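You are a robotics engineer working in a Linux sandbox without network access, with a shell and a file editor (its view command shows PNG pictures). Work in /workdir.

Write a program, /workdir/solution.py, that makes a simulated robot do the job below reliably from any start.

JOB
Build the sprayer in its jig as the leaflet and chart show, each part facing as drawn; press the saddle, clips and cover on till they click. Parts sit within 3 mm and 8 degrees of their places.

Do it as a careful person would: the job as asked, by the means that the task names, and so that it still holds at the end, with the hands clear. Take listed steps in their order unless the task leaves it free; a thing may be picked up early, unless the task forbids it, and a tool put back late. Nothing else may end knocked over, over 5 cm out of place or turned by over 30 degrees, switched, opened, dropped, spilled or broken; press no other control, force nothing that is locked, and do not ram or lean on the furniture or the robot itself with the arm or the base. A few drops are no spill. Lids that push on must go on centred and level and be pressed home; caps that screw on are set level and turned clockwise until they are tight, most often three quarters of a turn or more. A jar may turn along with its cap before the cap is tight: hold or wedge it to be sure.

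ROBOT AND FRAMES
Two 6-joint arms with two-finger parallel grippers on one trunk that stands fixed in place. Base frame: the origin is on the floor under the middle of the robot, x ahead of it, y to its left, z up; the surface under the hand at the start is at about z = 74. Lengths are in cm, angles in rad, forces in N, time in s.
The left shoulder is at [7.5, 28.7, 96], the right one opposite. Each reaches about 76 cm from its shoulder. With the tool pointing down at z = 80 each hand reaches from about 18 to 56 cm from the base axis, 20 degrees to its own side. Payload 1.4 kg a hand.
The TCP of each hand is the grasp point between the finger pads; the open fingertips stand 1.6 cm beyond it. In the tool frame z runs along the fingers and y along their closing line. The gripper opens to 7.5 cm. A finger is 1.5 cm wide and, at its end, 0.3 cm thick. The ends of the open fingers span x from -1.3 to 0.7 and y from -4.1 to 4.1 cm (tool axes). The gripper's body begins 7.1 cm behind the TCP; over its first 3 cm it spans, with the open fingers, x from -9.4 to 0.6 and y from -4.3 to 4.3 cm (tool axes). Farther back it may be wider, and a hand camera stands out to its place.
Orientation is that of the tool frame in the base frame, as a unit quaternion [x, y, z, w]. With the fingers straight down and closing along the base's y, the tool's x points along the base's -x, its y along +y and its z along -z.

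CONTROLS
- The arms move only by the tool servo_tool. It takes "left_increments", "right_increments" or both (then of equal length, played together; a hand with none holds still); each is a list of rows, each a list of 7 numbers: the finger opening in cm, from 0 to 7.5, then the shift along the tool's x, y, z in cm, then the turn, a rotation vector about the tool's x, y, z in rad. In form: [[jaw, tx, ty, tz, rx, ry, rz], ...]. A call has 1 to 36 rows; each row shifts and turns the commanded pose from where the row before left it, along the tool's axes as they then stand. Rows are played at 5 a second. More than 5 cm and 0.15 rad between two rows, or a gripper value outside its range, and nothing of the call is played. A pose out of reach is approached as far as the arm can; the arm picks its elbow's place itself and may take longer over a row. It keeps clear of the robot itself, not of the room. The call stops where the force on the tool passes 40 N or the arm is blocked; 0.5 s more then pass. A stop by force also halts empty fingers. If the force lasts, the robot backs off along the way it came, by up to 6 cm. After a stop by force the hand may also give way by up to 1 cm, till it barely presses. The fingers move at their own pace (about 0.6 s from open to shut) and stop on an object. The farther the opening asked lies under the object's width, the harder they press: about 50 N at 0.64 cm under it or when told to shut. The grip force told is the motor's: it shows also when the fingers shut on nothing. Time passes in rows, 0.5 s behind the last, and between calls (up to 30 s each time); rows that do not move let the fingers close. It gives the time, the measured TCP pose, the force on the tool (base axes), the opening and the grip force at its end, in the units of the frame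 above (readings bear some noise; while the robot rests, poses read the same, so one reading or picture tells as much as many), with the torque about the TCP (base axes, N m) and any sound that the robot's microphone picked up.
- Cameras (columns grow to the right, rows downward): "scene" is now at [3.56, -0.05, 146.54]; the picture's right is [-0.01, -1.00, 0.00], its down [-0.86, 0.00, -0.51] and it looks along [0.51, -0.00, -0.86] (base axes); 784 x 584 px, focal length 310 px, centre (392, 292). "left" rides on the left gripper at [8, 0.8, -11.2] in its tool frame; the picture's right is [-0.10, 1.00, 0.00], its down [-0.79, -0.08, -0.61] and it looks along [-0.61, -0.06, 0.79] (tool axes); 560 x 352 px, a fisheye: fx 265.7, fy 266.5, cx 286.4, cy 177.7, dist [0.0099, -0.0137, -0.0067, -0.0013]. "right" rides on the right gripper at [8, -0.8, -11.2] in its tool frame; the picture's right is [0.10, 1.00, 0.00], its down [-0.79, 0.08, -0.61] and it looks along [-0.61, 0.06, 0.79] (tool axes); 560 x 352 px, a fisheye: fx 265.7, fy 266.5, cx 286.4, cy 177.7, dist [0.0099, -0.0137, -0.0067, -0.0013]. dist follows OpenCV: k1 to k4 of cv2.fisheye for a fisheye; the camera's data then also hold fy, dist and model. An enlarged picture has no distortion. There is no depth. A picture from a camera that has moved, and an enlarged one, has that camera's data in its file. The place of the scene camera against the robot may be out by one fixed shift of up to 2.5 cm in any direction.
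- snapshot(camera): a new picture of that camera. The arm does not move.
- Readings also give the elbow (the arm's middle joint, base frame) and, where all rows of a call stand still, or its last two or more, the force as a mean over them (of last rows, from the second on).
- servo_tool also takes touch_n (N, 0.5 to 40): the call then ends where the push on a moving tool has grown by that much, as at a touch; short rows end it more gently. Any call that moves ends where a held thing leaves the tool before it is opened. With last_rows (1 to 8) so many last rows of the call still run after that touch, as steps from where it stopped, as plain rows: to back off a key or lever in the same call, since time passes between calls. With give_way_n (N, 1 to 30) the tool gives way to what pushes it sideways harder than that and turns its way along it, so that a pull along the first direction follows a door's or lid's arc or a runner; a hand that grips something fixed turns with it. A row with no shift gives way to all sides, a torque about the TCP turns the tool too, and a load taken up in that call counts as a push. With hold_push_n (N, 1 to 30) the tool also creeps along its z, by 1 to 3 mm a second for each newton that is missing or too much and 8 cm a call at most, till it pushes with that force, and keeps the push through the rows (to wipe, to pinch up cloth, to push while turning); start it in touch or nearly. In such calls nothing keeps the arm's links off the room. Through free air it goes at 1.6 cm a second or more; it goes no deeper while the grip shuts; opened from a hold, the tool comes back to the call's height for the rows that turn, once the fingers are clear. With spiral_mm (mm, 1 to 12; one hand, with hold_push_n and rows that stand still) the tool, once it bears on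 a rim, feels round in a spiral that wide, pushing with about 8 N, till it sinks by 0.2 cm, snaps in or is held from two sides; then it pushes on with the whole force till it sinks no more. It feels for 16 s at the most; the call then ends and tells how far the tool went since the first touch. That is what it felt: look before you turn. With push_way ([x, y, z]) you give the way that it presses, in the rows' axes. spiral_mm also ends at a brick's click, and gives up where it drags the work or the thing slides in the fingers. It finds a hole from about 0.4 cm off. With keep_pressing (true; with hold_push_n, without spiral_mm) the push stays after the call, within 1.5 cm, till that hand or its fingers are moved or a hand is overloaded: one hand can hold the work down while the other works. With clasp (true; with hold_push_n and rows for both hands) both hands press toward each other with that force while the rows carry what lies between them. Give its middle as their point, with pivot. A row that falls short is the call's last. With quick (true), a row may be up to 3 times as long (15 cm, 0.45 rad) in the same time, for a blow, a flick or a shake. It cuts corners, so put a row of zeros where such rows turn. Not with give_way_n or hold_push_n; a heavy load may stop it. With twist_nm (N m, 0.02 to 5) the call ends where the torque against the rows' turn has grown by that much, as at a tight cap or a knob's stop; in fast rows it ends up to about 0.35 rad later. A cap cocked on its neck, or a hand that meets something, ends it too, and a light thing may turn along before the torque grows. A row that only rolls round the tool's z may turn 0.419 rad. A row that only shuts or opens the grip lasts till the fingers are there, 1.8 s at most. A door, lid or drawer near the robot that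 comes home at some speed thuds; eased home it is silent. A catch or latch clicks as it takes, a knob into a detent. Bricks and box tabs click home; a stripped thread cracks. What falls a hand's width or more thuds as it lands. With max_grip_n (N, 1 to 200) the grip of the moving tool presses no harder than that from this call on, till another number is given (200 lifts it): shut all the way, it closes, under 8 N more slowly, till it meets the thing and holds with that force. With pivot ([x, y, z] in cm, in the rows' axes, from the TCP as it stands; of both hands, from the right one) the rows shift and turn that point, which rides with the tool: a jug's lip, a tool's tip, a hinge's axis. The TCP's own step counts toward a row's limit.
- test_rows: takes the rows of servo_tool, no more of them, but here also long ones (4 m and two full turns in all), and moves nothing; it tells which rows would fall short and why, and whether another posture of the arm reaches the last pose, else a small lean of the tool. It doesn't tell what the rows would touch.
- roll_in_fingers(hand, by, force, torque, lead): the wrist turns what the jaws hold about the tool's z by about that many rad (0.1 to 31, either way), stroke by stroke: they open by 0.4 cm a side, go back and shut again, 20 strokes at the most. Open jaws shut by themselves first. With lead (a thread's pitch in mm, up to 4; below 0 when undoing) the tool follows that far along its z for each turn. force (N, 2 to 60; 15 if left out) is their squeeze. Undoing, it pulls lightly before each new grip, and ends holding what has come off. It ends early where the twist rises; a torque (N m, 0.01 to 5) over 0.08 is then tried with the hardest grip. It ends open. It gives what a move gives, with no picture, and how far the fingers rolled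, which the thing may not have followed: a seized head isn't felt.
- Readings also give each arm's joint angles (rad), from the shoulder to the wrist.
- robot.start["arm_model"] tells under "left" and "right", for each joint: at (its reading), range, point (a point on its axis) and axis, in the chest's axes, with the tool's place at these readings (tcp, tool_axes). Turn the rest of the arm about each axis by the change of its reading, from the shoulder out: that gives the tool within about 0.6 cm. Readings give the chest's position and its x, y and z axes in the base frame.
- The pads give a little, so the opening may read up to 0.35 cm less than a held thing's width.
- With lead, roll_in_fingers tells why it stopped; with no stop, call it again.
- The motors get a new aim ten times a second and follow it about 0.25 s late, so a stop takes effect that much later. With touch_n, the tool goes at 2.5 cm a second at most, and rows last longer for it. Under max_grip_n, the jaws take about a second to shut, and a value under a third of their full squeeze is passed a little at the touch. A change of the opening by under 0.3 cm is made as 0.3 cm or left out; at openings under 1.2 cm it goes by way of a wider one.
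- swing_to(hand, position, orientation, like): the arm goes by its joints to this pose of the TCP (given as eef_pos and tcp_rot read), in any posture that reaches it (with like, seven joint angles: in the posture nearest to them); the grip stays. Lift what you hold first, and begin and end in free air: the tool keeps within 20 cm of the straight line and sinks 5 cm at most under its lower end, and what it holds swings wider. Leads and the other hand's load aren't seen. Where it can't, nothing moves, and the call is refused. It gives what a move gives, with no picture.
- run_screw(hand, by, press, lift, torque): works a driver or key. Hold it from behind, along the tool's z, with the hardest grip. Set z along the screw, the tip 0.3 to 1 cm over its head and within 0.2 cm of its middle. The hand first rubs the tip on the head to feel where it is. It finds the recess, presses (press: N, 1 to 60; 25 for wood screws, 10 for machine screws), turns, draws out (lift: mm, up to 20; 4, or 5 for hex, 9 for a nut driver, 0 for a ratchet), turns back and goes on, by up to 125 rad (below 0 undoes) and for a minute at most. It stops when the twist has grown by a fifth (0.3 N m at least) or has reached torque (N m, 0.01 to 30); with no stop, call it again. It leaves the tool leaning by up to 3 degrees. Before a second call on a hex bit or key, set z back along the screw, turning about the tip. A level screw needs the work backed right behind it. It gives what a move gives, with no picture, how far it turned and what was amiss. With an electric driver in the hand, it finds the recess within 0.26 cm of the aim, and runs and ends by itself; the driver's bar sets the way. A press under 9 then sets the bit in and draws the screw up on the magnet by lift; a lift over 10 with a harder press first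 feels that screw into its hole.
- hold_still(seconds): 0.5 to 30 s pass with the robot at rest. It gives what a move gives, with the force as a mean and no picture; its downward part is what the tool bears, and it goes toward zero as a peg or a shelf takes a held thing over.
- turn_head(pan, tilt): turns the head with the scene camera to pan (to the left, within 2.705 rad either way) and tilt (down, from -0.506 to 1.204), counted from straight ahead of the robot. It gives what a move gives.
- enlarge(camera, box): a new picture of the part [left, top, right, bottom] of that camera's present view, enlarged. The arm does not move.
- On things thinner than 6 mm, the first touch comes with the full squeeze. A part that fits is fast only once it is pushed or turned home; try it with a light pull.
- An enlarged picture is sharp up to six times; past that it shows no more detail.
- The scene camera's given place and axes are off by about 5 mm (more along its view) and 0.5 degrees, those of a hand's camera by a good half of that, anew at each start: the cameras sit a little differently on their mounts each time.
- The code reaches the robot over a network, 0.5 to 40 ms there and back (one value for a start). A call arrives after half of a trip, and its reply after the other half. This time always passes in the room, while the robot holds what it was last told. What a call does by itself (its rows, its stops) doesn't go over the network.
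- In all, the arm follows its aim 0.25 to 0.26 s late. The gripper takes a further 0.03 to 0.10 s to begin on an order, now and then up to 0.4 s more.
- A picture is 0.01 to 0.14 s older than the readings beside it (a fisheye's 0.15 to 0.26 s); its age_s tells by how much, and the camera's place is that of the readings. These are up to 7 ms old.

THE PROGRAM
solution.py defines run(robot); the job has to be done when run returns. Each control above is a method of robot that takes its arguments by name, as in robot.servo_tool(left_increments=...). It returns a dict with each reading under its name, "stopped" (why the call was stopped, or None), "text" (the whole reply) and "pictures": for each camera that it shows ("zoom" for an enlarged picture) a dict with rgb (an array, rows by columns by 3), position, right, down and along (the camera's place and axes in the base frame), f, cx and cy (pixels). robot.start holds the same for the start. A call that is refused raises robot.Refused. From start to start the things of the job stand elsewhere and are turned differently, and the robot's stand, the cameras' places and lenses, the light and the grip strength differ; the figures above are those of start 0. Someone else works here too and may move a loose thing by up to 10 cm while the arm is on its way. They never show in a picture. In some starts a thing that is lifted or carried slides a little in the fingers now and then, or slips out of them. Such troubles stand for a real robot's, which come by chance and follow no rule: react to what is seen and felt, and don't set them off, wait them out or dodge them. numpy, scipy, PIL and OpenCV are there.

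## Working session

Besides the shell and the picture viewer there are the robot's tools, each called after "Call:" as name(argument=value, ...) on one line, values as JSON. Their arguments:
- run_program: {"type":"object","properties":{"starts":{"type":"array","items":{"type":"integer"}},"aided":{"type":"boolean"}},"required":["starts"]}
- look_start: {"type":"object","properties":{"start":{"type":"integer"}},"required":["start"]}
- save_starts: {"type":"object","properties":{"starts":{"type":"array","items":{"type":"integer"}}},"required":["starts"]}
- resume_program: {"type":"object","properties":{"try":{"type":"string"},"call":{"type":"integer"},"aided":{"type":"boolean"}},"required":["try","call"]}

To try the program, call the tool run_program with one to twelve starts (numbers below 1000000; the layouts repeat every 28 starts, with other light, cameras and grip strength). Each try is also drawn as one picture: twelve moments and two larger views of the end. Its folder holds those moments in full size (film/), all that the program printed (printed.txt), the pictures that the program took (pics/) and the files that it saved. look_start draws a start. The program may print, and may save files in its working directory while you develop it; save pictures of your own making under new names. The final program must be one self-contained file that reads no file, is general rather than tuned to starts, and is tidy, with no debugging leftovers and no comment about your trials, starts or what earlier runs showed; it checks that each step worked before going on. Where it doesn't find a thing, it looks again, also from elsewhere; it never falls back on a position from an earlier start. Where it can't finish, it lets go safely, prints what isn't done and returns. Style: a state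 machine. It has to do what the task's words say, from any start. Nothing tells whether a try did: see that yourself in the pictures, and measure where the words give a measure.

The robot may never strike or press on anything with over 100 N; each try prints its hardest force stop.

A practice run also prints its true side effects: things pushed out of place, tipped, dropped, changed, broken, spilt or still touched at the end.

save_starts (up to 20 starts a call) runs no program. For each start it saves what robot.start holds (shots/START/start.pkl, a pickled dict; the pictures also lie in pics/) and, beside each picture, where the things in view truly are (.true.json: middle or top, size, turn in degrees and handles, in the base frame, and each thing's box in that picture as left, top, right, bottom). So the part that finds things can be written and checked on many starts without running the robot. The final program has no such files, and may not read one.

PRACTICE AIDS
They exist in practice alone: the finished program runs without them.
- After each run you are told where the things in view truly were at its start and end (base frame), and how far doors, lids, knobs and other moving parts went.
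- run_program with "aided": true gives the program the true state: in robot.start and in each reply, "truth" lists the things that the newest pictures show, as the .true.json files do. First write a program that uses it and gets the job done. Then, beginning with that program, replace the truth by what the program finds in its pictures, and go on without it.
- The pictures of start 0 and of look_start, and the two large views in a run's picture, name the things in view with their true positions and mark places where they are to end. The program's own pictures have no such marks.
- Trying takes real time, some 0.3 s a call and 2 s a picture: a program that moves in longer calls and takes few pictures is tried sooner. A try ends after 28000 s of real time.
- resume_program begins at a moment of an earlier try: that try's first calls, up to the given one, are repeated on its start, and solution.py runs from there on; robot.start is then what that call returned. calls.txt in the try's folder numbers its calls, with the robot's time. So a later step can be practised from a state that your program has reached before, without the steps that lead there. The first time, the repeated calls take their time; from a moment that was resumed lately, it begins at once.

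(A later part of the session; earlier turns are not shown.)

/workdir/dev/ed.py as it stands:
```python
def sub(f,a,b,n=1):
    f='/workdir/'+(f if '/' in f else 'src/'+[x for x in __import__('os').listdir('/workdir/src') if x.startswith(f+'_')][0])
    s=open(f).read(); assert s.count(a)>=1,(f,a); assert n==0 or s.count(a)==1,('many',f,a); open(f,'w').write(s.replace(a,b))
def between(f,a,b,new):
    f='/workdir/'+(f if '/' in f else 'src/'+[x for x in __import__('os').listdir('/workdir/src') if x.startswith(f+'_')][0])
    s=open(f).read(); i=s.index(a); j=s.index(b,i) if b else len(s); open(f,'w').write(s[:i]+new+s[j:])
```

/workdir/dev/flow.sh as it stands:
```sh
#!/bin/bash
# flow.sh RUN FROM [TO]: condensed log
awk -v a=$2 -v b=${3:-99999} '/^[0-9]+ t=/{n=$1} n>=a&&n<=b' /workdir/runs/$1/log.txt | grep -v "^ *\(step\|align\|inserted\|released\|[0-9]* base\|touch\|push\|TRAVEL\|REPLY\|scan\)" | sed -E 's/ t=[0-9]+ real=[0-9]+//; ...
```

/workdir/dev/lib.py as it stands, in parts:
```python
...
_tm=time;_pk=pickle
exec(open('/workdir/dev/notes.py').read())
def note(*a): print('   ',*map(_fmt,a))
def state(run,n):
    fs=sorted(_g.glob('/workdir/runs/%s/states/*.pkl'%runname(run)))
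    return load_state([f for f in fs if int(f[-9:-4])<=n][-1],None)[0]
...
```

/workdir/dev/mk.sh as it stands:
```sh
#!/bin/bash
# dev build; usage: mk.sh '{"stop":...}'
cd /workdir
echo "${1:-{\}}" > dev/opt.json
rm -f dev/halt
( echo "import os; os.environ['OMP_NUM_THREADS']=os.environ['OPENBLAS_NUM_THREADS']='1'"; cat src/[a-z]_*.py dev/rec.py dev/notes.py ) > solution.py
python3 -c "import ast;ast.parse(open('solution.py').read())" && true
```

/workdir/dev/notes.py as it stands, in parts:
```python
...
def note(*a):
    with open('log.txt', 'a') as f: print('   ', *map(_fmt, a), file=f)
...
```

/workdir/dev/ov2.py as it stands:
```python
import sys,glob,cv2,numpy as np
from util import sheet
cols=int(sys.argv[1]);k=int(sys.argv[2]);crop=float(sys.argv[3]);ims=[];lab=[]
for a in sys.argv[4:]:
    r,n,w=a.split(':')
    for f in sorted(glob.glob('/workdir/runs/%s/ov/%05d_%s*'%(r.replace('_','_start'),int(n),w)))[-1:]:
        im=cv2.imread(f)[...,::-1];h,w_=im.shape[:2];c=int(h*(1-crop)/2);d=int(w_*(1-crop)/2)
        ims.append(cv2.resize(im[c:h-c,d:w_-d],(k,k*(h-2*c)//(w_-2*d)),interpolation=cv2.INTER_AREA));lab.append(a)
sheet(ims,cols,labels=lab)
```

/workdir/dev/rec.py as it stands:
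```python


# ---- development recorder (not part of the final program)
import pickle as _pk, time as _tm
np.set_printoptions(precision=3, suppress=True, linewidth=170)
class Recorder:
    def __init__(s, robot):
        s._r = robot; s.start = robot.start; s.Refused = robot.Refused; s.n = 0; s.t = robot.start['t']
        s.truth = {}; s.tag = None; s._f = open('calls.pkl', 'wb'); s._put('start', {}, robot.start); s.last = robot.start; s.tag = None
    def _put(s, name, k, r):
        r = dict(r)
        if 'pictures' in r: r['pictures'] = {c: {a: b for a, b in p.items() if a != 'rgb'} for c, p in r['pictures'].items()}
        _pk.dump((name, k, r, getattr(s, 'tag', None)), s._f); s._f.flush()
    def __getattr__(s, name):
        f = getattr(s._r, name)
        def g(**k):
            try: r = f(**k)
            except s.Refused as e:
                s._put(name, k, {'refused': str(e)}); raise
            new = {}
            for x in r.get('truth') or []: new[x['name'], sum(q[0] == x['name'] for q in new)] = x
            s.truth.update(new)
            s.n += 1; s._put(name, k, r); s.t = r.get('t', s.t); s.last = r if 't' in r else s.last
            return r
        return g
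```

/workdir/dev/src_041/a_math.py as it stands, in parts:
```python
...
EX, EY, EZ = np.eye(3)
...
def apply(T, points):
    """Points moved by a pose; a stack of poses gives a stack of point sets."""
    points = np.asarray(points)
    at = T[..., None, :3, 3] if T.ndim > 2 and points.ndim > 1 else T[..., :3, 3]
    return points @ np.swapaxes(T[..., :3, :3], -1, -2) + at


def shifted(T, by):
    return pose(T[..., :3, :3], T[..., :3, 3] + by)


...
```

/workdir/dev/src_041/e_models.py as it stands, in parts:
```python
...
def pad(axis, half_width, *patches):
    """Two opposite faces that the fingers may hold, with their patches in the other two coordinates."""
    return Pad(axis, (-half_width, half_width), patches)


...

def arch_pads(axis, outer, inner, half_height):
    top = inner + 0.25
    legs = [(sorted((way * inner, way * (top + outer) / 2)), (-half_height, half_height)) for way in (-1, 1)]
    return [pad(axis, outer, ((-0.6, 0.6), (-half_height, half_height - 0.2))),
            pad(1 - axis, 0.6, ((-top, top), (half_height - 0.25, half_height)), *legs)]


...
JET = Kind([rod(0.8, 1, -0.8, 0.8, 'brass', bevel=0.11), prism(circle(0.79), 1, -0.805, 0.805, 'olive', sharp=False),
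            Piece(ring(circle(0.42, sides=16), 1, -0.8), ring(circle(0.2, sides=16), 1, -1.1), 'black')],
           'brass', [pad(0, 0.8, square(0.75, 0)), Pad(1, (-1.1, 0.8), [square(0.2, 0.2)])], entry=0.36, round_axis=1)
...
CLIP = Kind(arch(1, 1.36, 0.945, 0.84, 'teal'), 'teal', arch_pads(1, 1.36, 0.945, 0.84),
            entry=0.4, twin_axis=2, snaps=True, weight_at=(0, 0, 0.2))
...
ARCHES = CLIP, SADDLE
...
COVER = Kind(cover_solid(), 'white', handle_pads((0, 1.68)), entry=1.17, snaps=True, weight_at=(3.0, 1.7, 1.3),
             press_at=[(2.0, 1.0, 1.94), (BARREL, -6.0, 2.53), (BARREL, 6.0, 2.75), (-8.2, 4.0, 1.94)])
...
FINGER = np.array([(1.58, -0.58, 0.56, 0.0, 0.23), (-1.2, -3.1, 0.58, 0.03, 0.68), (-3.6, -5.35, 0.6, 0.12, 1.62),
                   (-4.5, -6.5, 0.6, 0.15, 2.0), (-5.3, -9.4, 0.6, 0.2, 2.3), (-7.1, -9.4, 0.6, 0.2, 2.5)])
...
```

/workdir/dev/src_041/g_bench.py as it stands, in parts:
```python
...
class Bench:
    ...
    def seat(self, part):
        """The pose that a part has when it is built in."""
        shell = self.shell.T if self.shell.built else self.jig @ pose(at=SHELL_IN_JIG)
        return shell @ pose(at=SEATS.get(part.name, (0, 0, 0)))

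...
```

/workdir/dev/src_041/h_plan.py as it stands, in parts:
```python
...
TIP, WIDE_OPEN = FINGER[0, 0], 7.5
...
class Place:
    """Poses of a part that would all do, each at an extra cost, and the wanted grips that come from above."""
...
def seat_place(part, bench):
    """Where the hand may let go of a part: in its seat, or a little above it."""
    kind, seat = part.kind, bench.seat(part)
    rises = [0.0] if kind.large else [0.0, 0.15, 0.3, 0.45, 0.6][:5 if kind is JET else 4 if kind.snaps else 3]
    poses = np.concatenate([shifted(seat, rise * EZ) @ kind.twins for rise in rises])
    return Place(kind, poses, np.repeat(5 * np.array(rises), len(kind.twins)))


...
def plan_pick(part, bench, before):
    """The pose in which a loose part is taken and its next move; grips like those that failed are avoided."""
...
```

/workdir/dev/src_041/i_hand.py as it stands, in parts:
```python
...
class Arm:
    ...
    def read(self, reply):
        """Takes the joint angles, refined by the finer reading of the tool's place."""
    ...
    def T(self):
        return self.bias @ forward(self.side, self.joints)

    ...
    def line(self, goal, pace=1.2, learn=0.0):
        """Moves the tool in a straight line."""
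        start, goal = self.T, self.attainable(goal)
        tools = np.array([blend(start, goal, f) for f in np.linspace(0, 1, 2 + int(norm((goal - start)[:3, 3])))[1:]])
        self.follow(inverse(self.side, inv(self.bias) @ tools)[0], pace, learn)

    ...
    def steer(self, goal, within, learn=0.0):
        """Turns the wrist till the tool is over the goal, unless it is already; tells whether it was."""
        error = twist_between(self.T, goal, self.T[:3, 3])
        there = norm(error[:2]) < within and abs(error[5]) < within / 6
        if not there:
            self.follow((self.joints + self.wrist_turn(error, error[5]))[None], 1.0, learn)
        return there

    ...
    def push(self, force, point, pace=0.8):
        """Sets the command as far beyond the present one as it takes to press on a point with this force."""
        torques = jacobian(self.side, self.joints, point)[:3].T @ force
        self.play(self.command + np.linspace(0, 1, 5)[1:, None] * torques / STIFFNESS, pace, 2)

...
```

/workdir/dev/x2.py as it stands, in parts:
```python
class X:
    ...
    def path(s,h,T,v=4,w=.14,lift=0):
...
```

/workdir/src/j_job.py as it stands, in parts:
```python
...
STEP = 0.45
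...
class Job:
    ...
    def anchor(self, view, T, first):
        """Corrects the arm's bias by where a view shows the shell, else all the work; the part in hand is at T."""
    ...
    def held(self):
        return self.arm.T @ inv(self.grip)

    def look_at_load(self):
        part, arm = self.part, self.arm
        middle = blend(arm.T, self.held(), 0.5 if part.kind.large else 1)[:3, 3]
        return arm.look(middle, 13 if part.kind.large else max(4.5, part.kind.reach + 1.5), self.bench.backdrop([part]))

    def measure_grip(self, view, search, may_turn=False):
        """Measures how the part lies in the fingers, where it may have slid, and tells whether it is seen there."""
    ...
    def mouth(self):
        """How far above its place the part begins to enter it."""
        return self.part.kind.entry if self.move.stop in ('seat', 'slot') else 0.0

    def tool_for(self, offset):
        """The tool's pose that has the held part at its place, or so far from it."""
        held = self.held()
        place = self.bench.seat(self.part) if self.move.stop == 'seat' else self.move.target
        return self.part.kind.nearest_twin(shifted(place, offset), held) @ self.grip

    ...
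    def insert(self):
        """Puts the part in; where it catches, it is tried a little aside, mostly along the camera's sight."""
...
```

```bash
cd /workdir; cat > dev/t_arch.py <<'E'
import sys;sys.path.insert(0,'/workdir/dev')
from lib import *
import glob,re
def desc(k,mv):
    if mv is None: return 'NONE'
    g=mv.grip;o=0 if k is CLIP else 1
    if mv.width<2: return 'w1.2 c%.1f %s'%(mv.cost,mv.stop)
    tips=apply(g,np.array([(FINGER[0,1],0,TIP),(FINGER[0,2],0,TIP)]));s=np.sign(g[o,2]) or 1
    t=tips[tips[:,2].argmin()]
    return 'a%d (%.2f,%.2f) c%.1f %s%s'%(math.degrees(math.atan2(g[o,2]*s,-g[2,2])),t[o]*s,t[2],mv.cost,mv.stop,'R'*mv.rough)
for run in sys.argv[1:]:
    L=open('/workdir/runs/%s/log.txt'%run).read().split('\n');seen=set();out=[]
    for i,l in enumerate(L):
        m=re.match(r'(\d+) t=\d+ real=\d+ grasp (.*(clip|saddle))',l)
        if not m: continue
        job=state(run,int(m[1]));job=job[0] if isinstance(job,tuple) else job
        if job.move.stop!='seat' or job.move.width<2: continue
        job.part.failures=[]
        _,mv=plan_pick(job.part,job.bench,job.before)
        rise=(mv.target-job.bench.seat(job.part))[2,3] if mv is not None and mv.stop=='seat' else -1
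        print(run[-3:],m[3],desc(job.part.kind,job.move),'=>',desc(job.part.kind,mv),'rise %.2f'%rise,flush=True)
E
python3 - <<'E'
import sys
sys.path.insert(0,'/workdir/dev')
from ed import *
sub('e','''    return [pad(axis, outer, ((-0.6, 0.6), (-half_height, half_height - 0.2))),''','''    return [pad(axis, outer, ((-0.6, 0.6), (-half_height, 0.1))),''')
sub('e','''def arch_pads(axis, outer, inner, half_height):
''','''def arch_pads(axis, outer, inner, half_height):
    """The tapered legs slip out of a shallow grip, so their outer faces count from the middle down only."""
''')
sub('h','''    rises = [0.0] if kind.large else [0.0, 0.15, 0.3, 0.45, 0.6][:5 if kind is JET else 4 if kind.snaps else 3]
    poses = np.concatenate([shifted(seat, rise * EZ) @ kind.twins for rise in rises])
    return Place(kind, poses, np.repeat(5 * np.array(rises), len(kind.twins)))''','''    rises = 0.15 * np.arange(1 if kind.large else 5 if kind is JET else 3)
    poses = np.concatenate([shifted(seat, (rise + 0.2 * (kind in ARCHES)) * EZ) @ kind.twins for rise in rises])
    return Place(kind, poses, np.repeat(5 * rises, len(kind.twins)))''')
E
dev/mk.sh '{}'; head -20 dev/lib.py | cut -c1-160; cd dev; (python3 t_arch.py 042_start113 042_start114 042_start115 042_start116 042_start112 > /tmp/o1 2>&1 & python3 t_arch.py 042_start118 042_start119 042_start120 042_start122 042_start117 >/tmp/o2 2>&1; wait); cat /tmp/o1 /tmp/o2 | cut -c1-120
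```

```text
import glob as _g
for _f in sorted(_g.glob(__import__('os').environ.get('SRC','/workdir/src')+'/[a-z]_*.py')):
    exec(compile(open(_f).read(),_f,'exec'))
from util import load,save,sheet,runpics
import json,pickle,time
np.set_printoptions(precision=3,suppress=True,linewidth=170)
def draw(view,things,k=1,col=(255,0,0),img=None,gain=1):
    im=cv2.resize(np.clip(view.raw*np.float32(view.gain)*gain,0,255).astype(np.uint8),None,fx=k,fy=k,interpolation=cv2.INTER_CUBIC) if img is None else img
    for s,T in things:
        e=visible_edges(s,T,view,step=2.5/k,most=9000)
        for p in e.pixels:
            u,v=np.round((p+.5)*k-.5).astype(int)
            if 0<=u<im.shape[1] and 0<=v<im.shape[0]: im[v,u]=col
    return im
def bundle(build,par,free,obs,reaches=(.3,.2,.12,.08,.05,.04),psig=.3,verbose=True,others=None):
    """obs: list of [view,T,info,Tmean]; refines poses and model parameters"""
    p0=dict(par);free=list(free);m=len(free)
    for reach in reaches:
        S=build(par);dE=np.stack([(build({**par,k:par[k]+1e-3}).edges-S.edges)/1e-3 for k in free]) if m else np.zeros((0,)+S.edges.shape)
        sets=[]
113 clip a52 (-0.66,-0.20) c5.1 seat => a52 (-0.24,-0.52) c5.1 seat rise 0.20
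113 clip a52 (-0.66,-0.20) c5.1 seat => a52 (-0.24,-0.52) c5.3 seat rise 0.20
113 clip a52 (-0.66,-0.20) c5.0 seat => a52 (-0.40,-0.40) c5.8 seat rise 0.20
113 saddle a52 (-0.43,-0.38) c4.1 seat => a52 (-0.08,-0.64) c4.8 seat rise 0.20
114 clip a22 (-0.10,-0.30) c2.1 seat => a22 (-0.39,-0.53) c2.5 seat rise 0.20
114 clip a52 (-0.50,-0.32) c5.0 seat => a52 (-0.24,-0.52) c5.4 seat rise 0.20
114 clip a52 (-0.50,-0.32) c7.1 seat => a52 (-0.24,-0.52) c5.7 seat rise 0.20
114 clip a7 (-0.54,-0.22) c2.8 seat => a7 (-0.52,-0.35) c3.5 seat rise 0.20
115 clip a52 (-0.66,-0.20) c5.0 seat => a52 (-0.24,-0.52) c5.4 seat rise 0.20
115 clip a52 (-0.66,-0.20) c4.9 seat => a52 (-0.24,-0.52) c5.4 seat rise 0.20
115 clip a14 (-0.52,-0.23) c1.8 seat => a14 (-0.44,-0.54) c2.4 seat rise 0.20
115 saddle a52 (-0.43,-0.38) c5.0 seat => a52 (-0.46,-0.80) c6.3 seat rise 0.35
116 clip a52 (-0.66,-0.20) c7.1 seat => a52 (-0.40,-0.40) c8.3 seat rise 0.20
116 clip a52 (-0.50,-0.32) c4.7 seat => a52 (-0.24,-0.52) c5.4 seat rise 0.20
116 clip a52 (-0.50,-0.32) c4.7 seat => a52 (-0.24,-0.52) c5.3 seat rise 0.20
112 clip a52 (-0.35,-0.44) c5.0 seat => a52 (-0.40,-0.40) c6.4 seat rise 0.20
112 clip a52 (-0.66,-0.20) c6.7 seat => a52 (-0.40,-0.40) c7.1 seat rise 0.20
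112 saddle a45 (-0.54,0.22) c7.7 seat => a90 (0.06,-0.93) c10.8 table rise -1.00
112 saddle a37 (0.40,0.24) c3.1 seat => w1.2 c3.5 seat rise 0.20
118 clip a52 (-0.66,-0.20) c5.2 seat => a52 (-0.24,-0.52) c5.8 seat rise 0.20
118 clip a52 (-0.66,-0.20) c5.0 seat => a52 (-0.24,-0.52) c5.2 seat rise 0.20
118 saddle a52 (-0.59,-0.26) c4.4 seat => a52 (-0.08,-0.64) c5.1 seat rise 0.20
119 clip a52 (-0.66,-0.20) c6.5 seat => a52 (-0.40,-0.40) c6.1 seat rise 0.20
119 clip a0 (-0.23,-0.22) c1.6 seat => a0 (-0.23,-0.36) c2.1 seat rise 0.20
119 saddle a52 (-0.59,-0.26) c5.6 seat => a52 (-0.30,-0.92) c6.5 seat rise 0.35
120 clip a52 (-0.50,-0.32) c5.9 seat => a52 (-0.40,-0.40) c6.6 seat rise 0.20
120 clip a7 (-0.54,-0.22) c1.7 seat => w1.2 c2.4 seat rise 0.20
120 saddle a37 (-0.52,0.29) c5.7 seat => a37 (-0.45,-0.37) c8.3 seat rise 0.50
120 saddle a22 (-0.03,-0.53) c2.0 seat => a22 (-0.01,-0.59) c2.5 seat rise 0.20
122 clip a52 (-0.66,-0.20) c5.1 seat => a52 (-0.40,-0.40) c5.9 seat rise 0.20
122 clip a52 (-0.66,-0.20) c5.1 seat => a52 (-0.40,-0.40) c5.9 seat rise 0.20
122 clip a0 (0.58,0.38) c2.3 seat => a0 (-0.58,-0.16) c2.9 seat rise 0.20
122 saddle a44 (-0.54,0.22) c6.7 seat => a74 (-0.19,-0.91) c10.3 table rise -1.00
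122 saddle a52 (-0.27,-0.50) c4.0 seat => a52 (-0.08,-0.64) c4.8 seat rise 0.20
117 clip a0 (0.23,-0.22) c1.7 seat => a0 (0.23,-0.36) c2.3 seat rise 0.20
117 clip a52 (-0.66,-0.20) c4.9 seat => a52 (-0.24,-0.52) c5.1 seat rise 0.20
117 saddle a52 (-0.43,-0.38) c6.9 seat => a52 (-0.24,-0.52) c5.6 seat rise 0.20
```

```bash
cd /workdir; python3 - <<'E'
import sys
sys.path.insert(0,'/workdir/dev')
from ed import *
between('j', "    def lower(self, aside, rise):", "        view = self.look_at_load()\n        self.measure_grip(view, 0.3)\n        self.anchor(view, self.held(), False)", '''    def step_down(self, goal, guided):
        """Lowers the part in short steps till it stalls; it is steered till its place guides it, so far above the goal."""
        arm, stalls = self.arm, 0
        left = (arm.T - goal)[2, 3]
        while left > 0.07 and stalls < 2:
            step = STEP if left > guided else left
            over = goal if left > guided else shifted(arm.T, -left * EZ)
            arm.line(shifted(over, max(left - step, -0.1) * EZ), 0.2 if self.part.kind is COVER else 0.5)
            if (arm.T - goal)[2, 3] > max(guided, 0.07):
                arm.steer(goal, 0.09)
            stalls += left - (arm.T - goal)[2, 3] < 0.3 * min(step, left)
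            left = (arm.T - goal)[2, 3]
            note('  step', (arm.T - goal)[:3, 3], arm.force)  #dev
        return left

    def lower(self, aside, rise):
        """Lowers the part, with a light push where only the joints' friction holds it up; tells how high it stays."""
        arm, goal = self.arm, self.tool_for(aside + rise * EZ)
        for _ in range(3):
            left = self.step_down(goal, self.mouth() - (0.3 if self.part.kind is COVER else 0.65) - rise)
            for _ in range(2):
                if (arm.T - goal)[2, 3] > 0.25 and arm.force[2] < 4:
                    arm.push(-1.5 * EZ, arm.T[:3, 3])
                    note('  push', (arm.T - goal)[:3, 3], arm.force)  #dev
            if arm.force[2] > 1.5 or not 0.3 < (arm.T - goal)[2, 3] < left - 0.2:
                break
''')
E
sed -n '/def step_down/,/def insert/p' src/j_job.py | tail -16; dev/flow.sh 042_start116 500 800 | grep -v "choose\|release\|carry\|align\|accept" | cut -c1-200 | sed -n 1,200p | grep -A12 "plan trigger" | head -36
```

```text
            for _ in range(2):
                if (arm.T - goal)[2, 3] > 0.25 and arm.force[2] < 4:
                    arm.push(-1.5 * EZ, arm.T[:3, 3])
                    note('  push', (arm.T - goal)[:3, 3], arm.force)  #dev
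            if arm.force[2] > 1.5 or not 0.3 < (arm.T - goal)[2, 3] < left - 0.2:
                break
        view = self.look_at_load()
        self.measure_grip(view, 0.3)
        self.anchor(view, self.held(), False)
        for _ in range(3 * (self.part.kind is JET)):
            note('  steer', (arm.T - self.tool_for(aside))[:3, 3])  #dev
            arm.steer(self.tool_for(aside), 0.09, 0.4)
        note('inserted rise', rise, (arm.T - self.tool_for(np.zeros(3)))[:3, 3])  #dev
        return (arm.T - self.tool_for(np.zeros(3)))[2, 3]

    def insert(self):
512 plan trigger switch | L w2.8 c16.6 [38.20 4.27 75.96] t0 az-108 r0 sl9.4 -> [41.00 44.00 76.68] t0 az105 r0 sl14.9 table
512 approach trigger switch | 515 sight 0.72 [0.06 -0.40 -0.07] [0.50 -0.00 -0.30]  | 517 sight 0.66 [0.08 -0.13 0.01] [0.40 0.00 -0.00]  | reach [-0.046 -0.039 -0.015] [-1.90 1.50 0.40] open 1.80
524 grasp trigger switch | gap 2.72 2.80 F [0.10 1.00 -0.40] | 527 held 0.89 [0.036 -0.037 -0.029] [0.30 0.00 -0.10] n121
528 put_down trigger switch | 529 held 0.90 [0.06 0.01 0.13] [-0.10 -1.20 0.20] n122 | down [0.01 0.10 0.12 0.00 -0.00 0.00] [0.00 0.70 1.50]
535 relocate trigger switch | 536 sight 0.88 [-0.12 -0.05 0.05] [-0.30 -0.30 -0.10] 
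536 plan trigger switch | L w2.8 c11.7 [40.72 44.49 76.62] t38 az-75 r0 sl9.4 -> [40.21 29.37 76.60] t52 az-60 r0 sl25.6 table
536 approach trigger switch | 538 sight 0.77 [-0.03 -0.17 -0.00] [0.80 0.20 0.50]  | 540 sight 0.61 [0.068 -0.021 -0.024] [0.20 -0.10 -0.30]  | reach [-0.08 -0.19 0.04] [-1.10 -1.30 2.30] open 1.80
550 grasp trigger switch | gap 2.72 2.80 F [-0.60 0.40 2.20] | 553 held 0.96 [-0.16 -0.02 0.11] [0.10 -0.20 0.20] n82
554 put_down trigger switch | 555 held 0.89 [0.003 -0.007 0.004] [0.20 -0.00 -0.20] n83 | down [-0.17 -0.12 0.06 -0.01 0.01 -0.01] [-1.80 -0.60 3.10]
566 relocate trigger switch | 567 sight 0.63 [0.32 0.02 -0.08] [-1.90 -0.60 -1.50] 
567 plan trigger switch | L w2.8 c2.3 [41.40 28.29 77.41] t24 az-61 r0 sl20.6 -> [57.72 10.51 79.97] t23 az-1 r0 sl2.6 seat
567 approach trigger switch | 569 sight 0.89 [-0.11 -0.02 0.06] [1.30 1.00 0.50]  | 571 sight 0.73 [-0.027 -0.029 -0.043] [-1.30 -0.50 -0.50]  | reach [-0.021 -0.065 -0.004] [0.00 -0.20 1.20] open 1.8
573 grasp trigger switch | gap 2.70 2.80 F [0.50 -0.10 -0.50] | 576 held 0.91 [-0.15 -0.03 -0.08] [0.30 -1.10 -0.10] n135
589 insert trigger switch | 594 held 0.89 [0.009 0.004 -0.004] [0.00 0.40 -0.00] n96
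598 check trigger switch | 603 placed0 0.74 [0.021 -0.013 -0.056] [0.20 -1.20 0.30] n234 | CHECK trigger switch 0.06 1.26
603 plan battery cell | L w6.5 c1.7 [40.12 19.56 76.23] t0 az42 r0 sl16.4 -> [52.68 14.40 79.47] t15 az-90 r0 sl4.4 seat
603 approach battery cell | 605 sight 0.71 [0.07 0.24 -0.07] [0.00 0.00 -0.20]  | 607 sight 0.52 [0.042 -0.076 0.007] [0.00 0.10 0.00]  | reach [0.030 0.015 -0.049] [0.30 -0.40 -0.20] open 1.00
613 grasp battery cell | gap 6.42 6.50 F [-0.50 0.60 0.60] | 616 held 0.65 [0.005 -0.017 -0.024] [-0.30 -0.00 -0.10] n252
622 insert battery cell | 625 held 0.76 [-0.06 0.02 0.09] [-0.30 -0.00 -0.30] n225
629 check battery cell | 634 placed0 0.84 [-0.026 -0.051 -0.023] [0.00 0.10 0.10] n474 | CHECK battery cell 0.06 0.11
634 plan charging | R w0.2 c4.4 [45.31 -28.31 78.25] t38 az97 r0 sl11.5 -> [47.82 9.20 80.10] t37 az89 r0 sl3.4 seat
634 approach charging | 637 sight 0.43 [-0.54 0.09 -0.05] [-0.70 0.80 0.30]  | 639 sight 0.41 [0.024 0.078 0.016] [0.10 0.20 0.00]  | reach [-0.008 0.003 -0.090] [-1.60 0.00 -0.60] open 1.80
643 grasp charging | gap 0.04 0.16 F [-0.40 0.00 0.30] | 646 held 0.75 [0.010 0.035 0.002] [-0.10 0.10 -0.20] n76
```

```bash
cd /workdir; awk '/^[0-9]+ t=/{p=$5" "$6} p=="far cell"||p=="near cell"' runs/042_start122/log.txt | grep -B12 -A3 "mend" | grep -v base | cut -c1-130 | head -20; awk '/^[0-9]+ t=/{n=$1} n>=130&&n<=215' runs/042_start117/log.txt | grep "w3\|gap\|held\|inserted\|align" | cut -c1-130 | head -30
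```

```text
      step [-0.005 -0.047 0.073] [0.10 0.20 0.60]
      step [0.006 0.008 0.057] [-0.40 -1.50 -0.60]
    800 held 0.22 [-0.46 0.00 -0.09] [0.10 -0.30 -0.60] n83 s0.1%
    inserted rise 0.25 [0.07 0.00 0.35]
800 t=1167 real=2350 release near cell clip
    released 3.54 [-0.031 -0.044 0.000]
804 t=1174 real=2359 check near cell clip
    809 placed0 0.64 [-0.02 0.02 0.17] [0.60 -21.10 0.20] n298 s-0.3%
    CHECK near cell clip 0.17 21.16
809 t=1179 real=2381 mend near cell clip
809 t=1179 real=2381 plan near cell clip
    L w2.7 c2.3 [44.93 10.50 80.54] t21 az1 r0 sl13.2 -> [45.66 10.50 80.51] t0 az-58 r0 sl4.7 seat
809 t=1179 real=2382 approach near cell clip
    gap 3.42 3.50 F [0.30 0.80 -0.20]
    143 held 0.75 [0.078 -0.065 -0.066] [0.60 0.60 -0.10] n273 s-0.2%
144 t=271 real=682 align water pump
    145 held 0.32 [0.075 0.040 0.083] [-0.40 0.10 0.10] n263 s-0.2%
    align [0.76 -0.41 -0.60] [-0.75 -0.74 0.00]
    149 held 0.32 [0.003 -0.003 0.004] [-0.10 0.00 0.00] n266 s-0.1%
    align [-0.043 -0.061 -0.086] [-0.007 0.078 -0.069]
    158 held 0.33 [0.001 -0.004 0.003] [0.10 -0.00 0.10] n265 s-0.1%
    inserted rise 0.00 [0.06 0.00 1.53]
    172 held 0.37 [0.023 0.004 -0.023] [-0.20 0.60 -0.00] n268 s-0.2%
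    inserted rise 0.00 [0.18 0.00 0.67]
    188 held 0.34 [-0.052 -0.005 0.003] [0.10 -0.70 0.00] n252 s-0.1%
    inserted rise 0.00 [0.12 0.02 0.67]
    202 held 0.32 [-0.007 0.004 0.006] [0.000 0.000 -0.000] n264 s-0.1%
    inserted rise 0.00 [-0.05 0.13 1.57]
    215 held 0.31 [0.007 0.001 -0.010] [-0.00 -0.10 -0.10] n263 s-0.1%
    inserted rise 0.00 [-0.01 -0.25 1.57]
    229 held 0.36 [0.027 0.005 -0.012] [-0.10 0.90 -0.10] n267 s-0.2%
    inserted rise 0.00 [0.33 -0.04 0.80]
    242 held 0.32 [-0.029 -0.008 0.005] [0.10 -0.90 0.20] n265 s-0.2%
    inserted rise 0.00 [-0.33 0.03 1.62]
```

```bash
cd /workdir/dev; python3 ov2.py 3 400 0.7 042_117:143:held 042_117:145:held 042_117:149:held; grep -h "SLID" ../runs/039*/log.txt ../runs/042*/log.txt | wc -l; for f in ../runs/039*/log.txt ../runs/042*/log.txt ../runs/036*/log.txt; do awk -v f=$(echo $f | cut -c9-20) '/^[0-9]+ t=/{st=$4;p=$5" "$6} / held /{if(st=="grasp")g=$3; if(st=="align" && g!="" ){ if($3<0.45 && g-$3>0.25) print f,$1,p,g,$3; g=""}}' $f; done
```

```text
7
039_start63/ 592 far cell 0.72 0.42
039_start65/ 264 inline filter 0.73 0.44
039_start66/ 349 brass jet 0.86 0.29
039_start66/ 632 far cell 0.80 0.43
039_start67/ 315 inline filter 0.80 0.07
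039_start67/ 342 inline filter 0.54 0.16
039_start67/ 387 brass jet 0.68 0.31
039_start67/ 445 lamp board 0.75 0.27
039_start69/ 136 lower shell 0.83 0.39
039_start69/ 673 far cell 0.75 0.43
039_start71/ 676 far cell 0.72 0.40
039_start71/ 876 motor saddle 0.82 0.41
039_start73/ 819 motor saddle 0.60 0.23
039_start76/ 468 lamp board 0.75 0.25
039_start76/ 811 far cell 0.71 0.36
039_start76/ 898 near cell 0.73 0.33
039_start81/ 299 inline filter 0.74 0.15
039_start81/ 327 inline filter 0.61 0.13
039_start81/ 442 lamp board 0.66 0.29
039_start81/ 700 far cell 0.76 0.37
039_start81/ 781 near cell 0.81 0.42
042_start113 684 far cell 0.66 0.25
042_start113 760 near cell 0.74 0.21
042_start114 411 lamp board 0.50 0.19
042_start114 712 near cell 0.83 0.43
042_start116 461 lamp board 0.65 0.39
042_start116 904 far cell 0.68 0.43
042_start116 985 near cell 0.69 0.36
042_start116 1137 vented cover 0.73 0.41
042_start117 145 water pump 0.75 0.32
042_start117 846 near cell 0.77 0.39
042_start118 759 near cell 0.81 0.38
042_start119 603 far cell 0.73 0.34
042_start120 350 brass jet 0.63 0.37
042_start120 601 far cell 0.72 0.43
042_start121 220 inlet valve 0.61 0.35
042_start121 260 inline filter 0.72 0.33
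042_start121 439 lamp board 0.69 0.34
042_start121 641 far cell 0.78 0.35
042_start122 686 far cell 0.68 0.40
042_start122 778 near cell 0.70 0.35
042_start123 353 inline filter 0.80 0.28
042_start123 461 lamp board 0.70 0.34
042_start123 705 far cell 0.65 0.34
036_start100 880 motor saddle 0.98 0.40
036_start48/ 345 inline filter 0.71 0.11
036_start48/ 367 inline filter 0.72 0.13
036_start48/ 505 lamp board 0.74 0.15
036_start48/ 539 lamp board 0.69 0.21
036_start48/ 800 far cell 0.83 0.43
036_start51/ 792 near cell 0.70 0.41
036_start53/ 370 inline filter 0.71 0.10
036_start53/ 487 lamp board 0.63 0.32
036_start55/ 883 near cell 0.75 0.39
```

View /tmp/a.png

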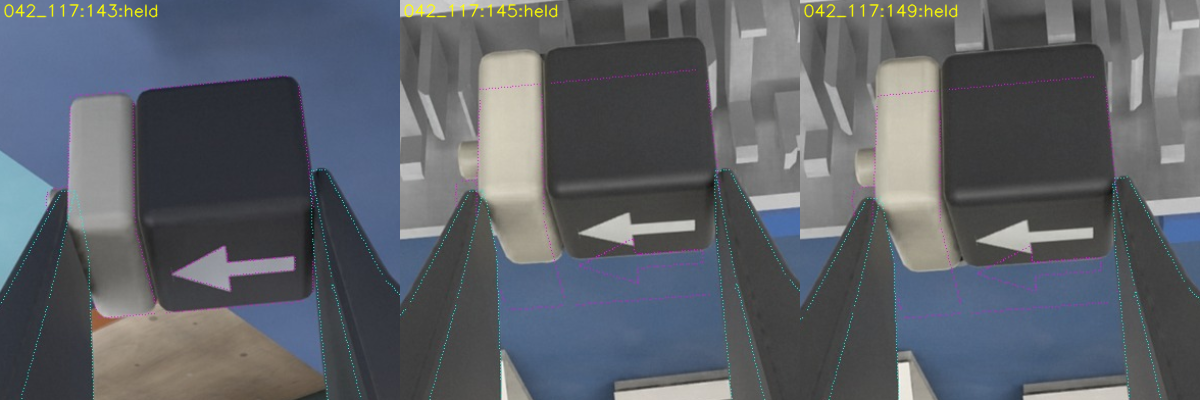

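```bash
cd /workdir/dev; grep -n "^def " lib.py; sed -n '/^def fits/,$p' lib.py | head -60
```

```text
7:def draw(view,things,k=1,col=(255,0,0),img=None,gain=1):
15:def bundle(build,par,free,obs,reaches=(.3,.2,.12,.08,.05,.04),psig=.3,verbose=True,others=None):
48:def autogain(rgb):
53:def V(f):
55:def calls(run):
68:def pic(p):
71:def Q(r,h): return np.array(r[h+'_joint angles'])[[0,1,3,4,5,6]]
72:def mosaic_view(run,k=0):
78:def runname(a): return glob.glob('/workdir/runs/%s*'%a)[0].split('/')[-1]
79:def fits(run):
87:def note(*a): print('   ',*map(_fmt,a))
88:def state(run,n):
91:def offs(run): return int(open('/workdir/runs/%s/log.txt'%runname(run)).read().split()[0])
93:def view_of(run,n,what=None):
100:def scene_of(run,k=0):
def fits(run):
    f=open('/workdir/runs/%s/fits.pkl'%runname(run),'rb');L=[]
    while True:
        try:L.append(pickle.load(f))
        except EOFError:return L
class Recorder: pass
_tm=time;_pk=pickle
exec(open('/workdir/dev/notes.py').read())
def note(*a): print('   ',*map(_fmt,a))
def state(run,n):
    fs=sorted(_g.glob('/workdir/runs/%s/states/*.pkl'%runname(run)))
    return load_state([f for f in fs if int(f[-9:-4])<=n][-1],None)[0]
def offs(run): return int(open('/workdir/runs/%s/log.txt'%runname(run)).read().split()[0])
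_C={}
def view_of(run,n,what=None):
    """the view of a logged fit, and its record"""
    run=runname(run)
    if run not in _C:_C[run]=calls(run),fits(run)
    L,F=_C[run];f=[f for f in F if f[0]==n and what in(None,f[1])][0]
    v=View.of(pic(L[n-offs(run)][2]['pictures']['zoom']));v.T=f[6];v.others=[(TABLE,pose()),(hand_solid(max(f[10],0)),f[9])]
    return v,f
def scene_of(run,k=0):
    L=calls(runname(run));tiles=[r['pictures']['zoom'] for n,a,r,t in L[1:] if n=='enlarge' and a['camera']=='scene'][8*k:8*k+8];tiles=[pic(t) for t in tiles]
    v=View.of(dict(tiles[0],rgb=np.vstack([np.hstack([t['rgb'] for t in tiles[:4]]),np.hstack([t['rgb'] for t in tiles[4:8]])])))
    v.T=View.of(pic([r['pictures']['scene'] for n,a,r,t in L[1:] if n=='snapshot'][k])).T
    return v
class Replay:
    """a robot that gives the recorded replies in their order"""
    class Refused(Exception): pass
    def __init__(s,run):
        s.L=calls(runname(run));s.n=0;s.start=s._r(0);s.t=0;s.truth={}
    def _r(s,n):
        r=dict(s.L[n][2]);r['pictures']={c:pic(p) for c,p in r.get('pictures',{}).items()};return r
    def __getattr__(s,name):
        def g(**k):
            s.n+=1;assert s.L[s.n][0]==name,(s.n,name,s.L[s.n][0]);return s._r(s.n)
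        return g
desc=_desc
```

```bash
cd /workdir; ls; ls dev; wc -l src/*; cat dev/final.sh; grep -n "0.45 if may_turn" -B25 -A25 src/j_job.py
```

```text
dev
pics
runs
shots
solution.py
src
start0
a1.py
a2.py
an.py
attic
brief.sh
d_jet.py
e1.py
e2.py
e3.py
e4.py
e5.py
e6.py
ed.py
err.py
final.sh
flow.sh
h1.py
j1.py
j2.py
j3.py
j4.py
j5.py
j7.py
jetlib.py
jt.py
kin.py
kin0.py
lead.py
lg.sh
lib.py
lint.py
m_arch.py
m_arch2.py
m_block.py
m_cal0.py
m_col.py
m_col2.py
m_cover.py
m_cream.py
m_fing.py
m_held.py
m_ins.py
m_jet.py
m_jig.py
m_jump.py
m_parts.py
m_path.py
m_press.py
m_sag.py
m_shell.py
m_slid2.py
m_slid3.py
m_slide.py
m_slip.py
m_sup.py
m_trail.py
m_tries.py
mk.sh
mkx.sh
notes.py
opt.json
ov.py
ov2.py
p1.py
rec.py
src_034
src_039
src_040
src_041
sum.py
t.py
t2.py
t_16.py
t_16b.py
t_16c.py
t_72.py
t_arch.py
t_cal.py
t_cov.py
t_face.py
t_far.py
t_find.py
t_fing.py
t_flat.py
t_ho.py
t_hue.py
t_kit.py
t_m.py
t_plan.py
t_pump.py
t_rev.py
t_seq.py
t_sight.py
t_sight2.py
t_x.py
t_x2.py
tr.py
util.py
x1.py
x2.py
x_a.py
x_flat.py
x_flat2.py
x_flat3.py
x_p1.py
x_press.py
xlib.py
   127 src/a_math.py
   135 src/b_solid.py
   300 src/c_fit.py
    68 src/d_arm.py
   380 src/e_models.py
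   326 src/f_finder.py
   210 src/g_bench.py
   495 src/h_plan.py
   290 src/i_hand.py
   698 src/j_job.py
  3029 total
#!/bin/bash
# final build
cd /workdir
cat src/[a-z]_*.py | grep -v '#dev$' > solution.py
python3 -c "import ast;ast.parse(open('solution.py').read())" && python3 dev/lint.py solution.py | grep -v "unused local" | head -20
wc solution.py
360-
361-    def relocate(self):
362-        part = self.part
363-        part.measured = part.confirmed = False
364-        if not self.bench.in_shell(part):
365-            seen = self.sighted_from_above() if self.by_edges() else self.sighted(part.T)
366-            if seen is None:
367-                part.lose()
368-            part.T = seen
369-        return self.survey if part is self.bench.shell and self.tries[part.name, 'caught'] else self.choose
370-
371-    def held(self):
372-        return self.arm.T @ inv(self.grip)
373-
374-    def look_at_load(self):
375-        part, arm = self.part, self.arm
376-        middle = blend(arm.T, self.held(), 0.5 if part.kind.large else 1)[:3, 3]
377-        return arm.look(middle, 13 if part.kind.large else max(4.5, part.kind.reach + 1.5), self.bench.backdrop([part]))
378-
379-    def measure_grip(self, view, search, may_turn=False):
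380-        """Measures how the part lies in the fingers, where it may have slid, and tells whether it is seen there."""
381-        part, arm, T = self.part, self.arm, self.held()
382-        tcp, square, pitch = arm.T[:3, 3], *((0.03, 0.1) if part.kind.large else (0.01, 0.015))
383-        info = spread(0.3, 0.2) if self.move.rough else spread((0.12, 0.03, 0.12), (square, pitch, square), arm.T)
384-        fit = fit_pose(part.solid, T, [view], info, 0.3, tcp, search, arm.T @ inv(self.first_grip))
385:        if fit.score < (0.45 if may_turn else 0.3):
386-            info = spread((0.4, 0.03, 0.4), (square, 0.15 if may_turn else pitch, square), arm.T)
387-            angles = (0, -0.25, 0.25, -0.5, 0.5) if may_turn else (0,)
388-            starts = [moved(T, np.r_[0, 0, 0, angle * arm.T[:3, 1]], tcp) for angle in angles]
389-            slid = max((fit_pose(part.solid, start, [view], info, 0.35, tcp, 1.2) for start in starts), key=lambda fit: fit.score)
390-            if slid.score > max(0.45, fit.score + 0.17) and slid.count > 0.7 * fit.count:
391-                note('SLID', fit.score, slid.score)  #dev
392-                fit, self.first_grip = slid, inv(slid.T) @ arm.T
393-        note_fit(self, 'held', view, part, T, fit.T, fit.score, count=fit.count)  #dev
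394-        if fit.score > 0.3:
395-            self.grip = inv(fit.T) @ arm.T
396-        return fit.score > 0.16
397-
398-    # ------------------------------------------------------------ putting it in
399-
400-    def rise(self):
401-        """How far above its seat the part is to be let go, so that neither it nor the fingers bear on anything."""
402-        if self.move.stop != 'seat':
403-            return 0.0
404-        seat = self.part.kind.nearest_twin(self.bench.seat(self.part), self.move.target)
405-        fingers = apply(seat @ self.grip, finger_cloud(self.move.width, 0.1))
406-        least, planned = 0.25 * self.part.kind.snaps + 0.15 * (self.part.kind is COVER), (self.move.target - seat)[2, 3]
407-        return float(np.clip(self.bench.relief([self.part]).sunk(fingers) + 0.1, least, planned + 0.6))
408-
409-    def mouth(self):
410-        """How far above its place the part begins to enter it."""
```

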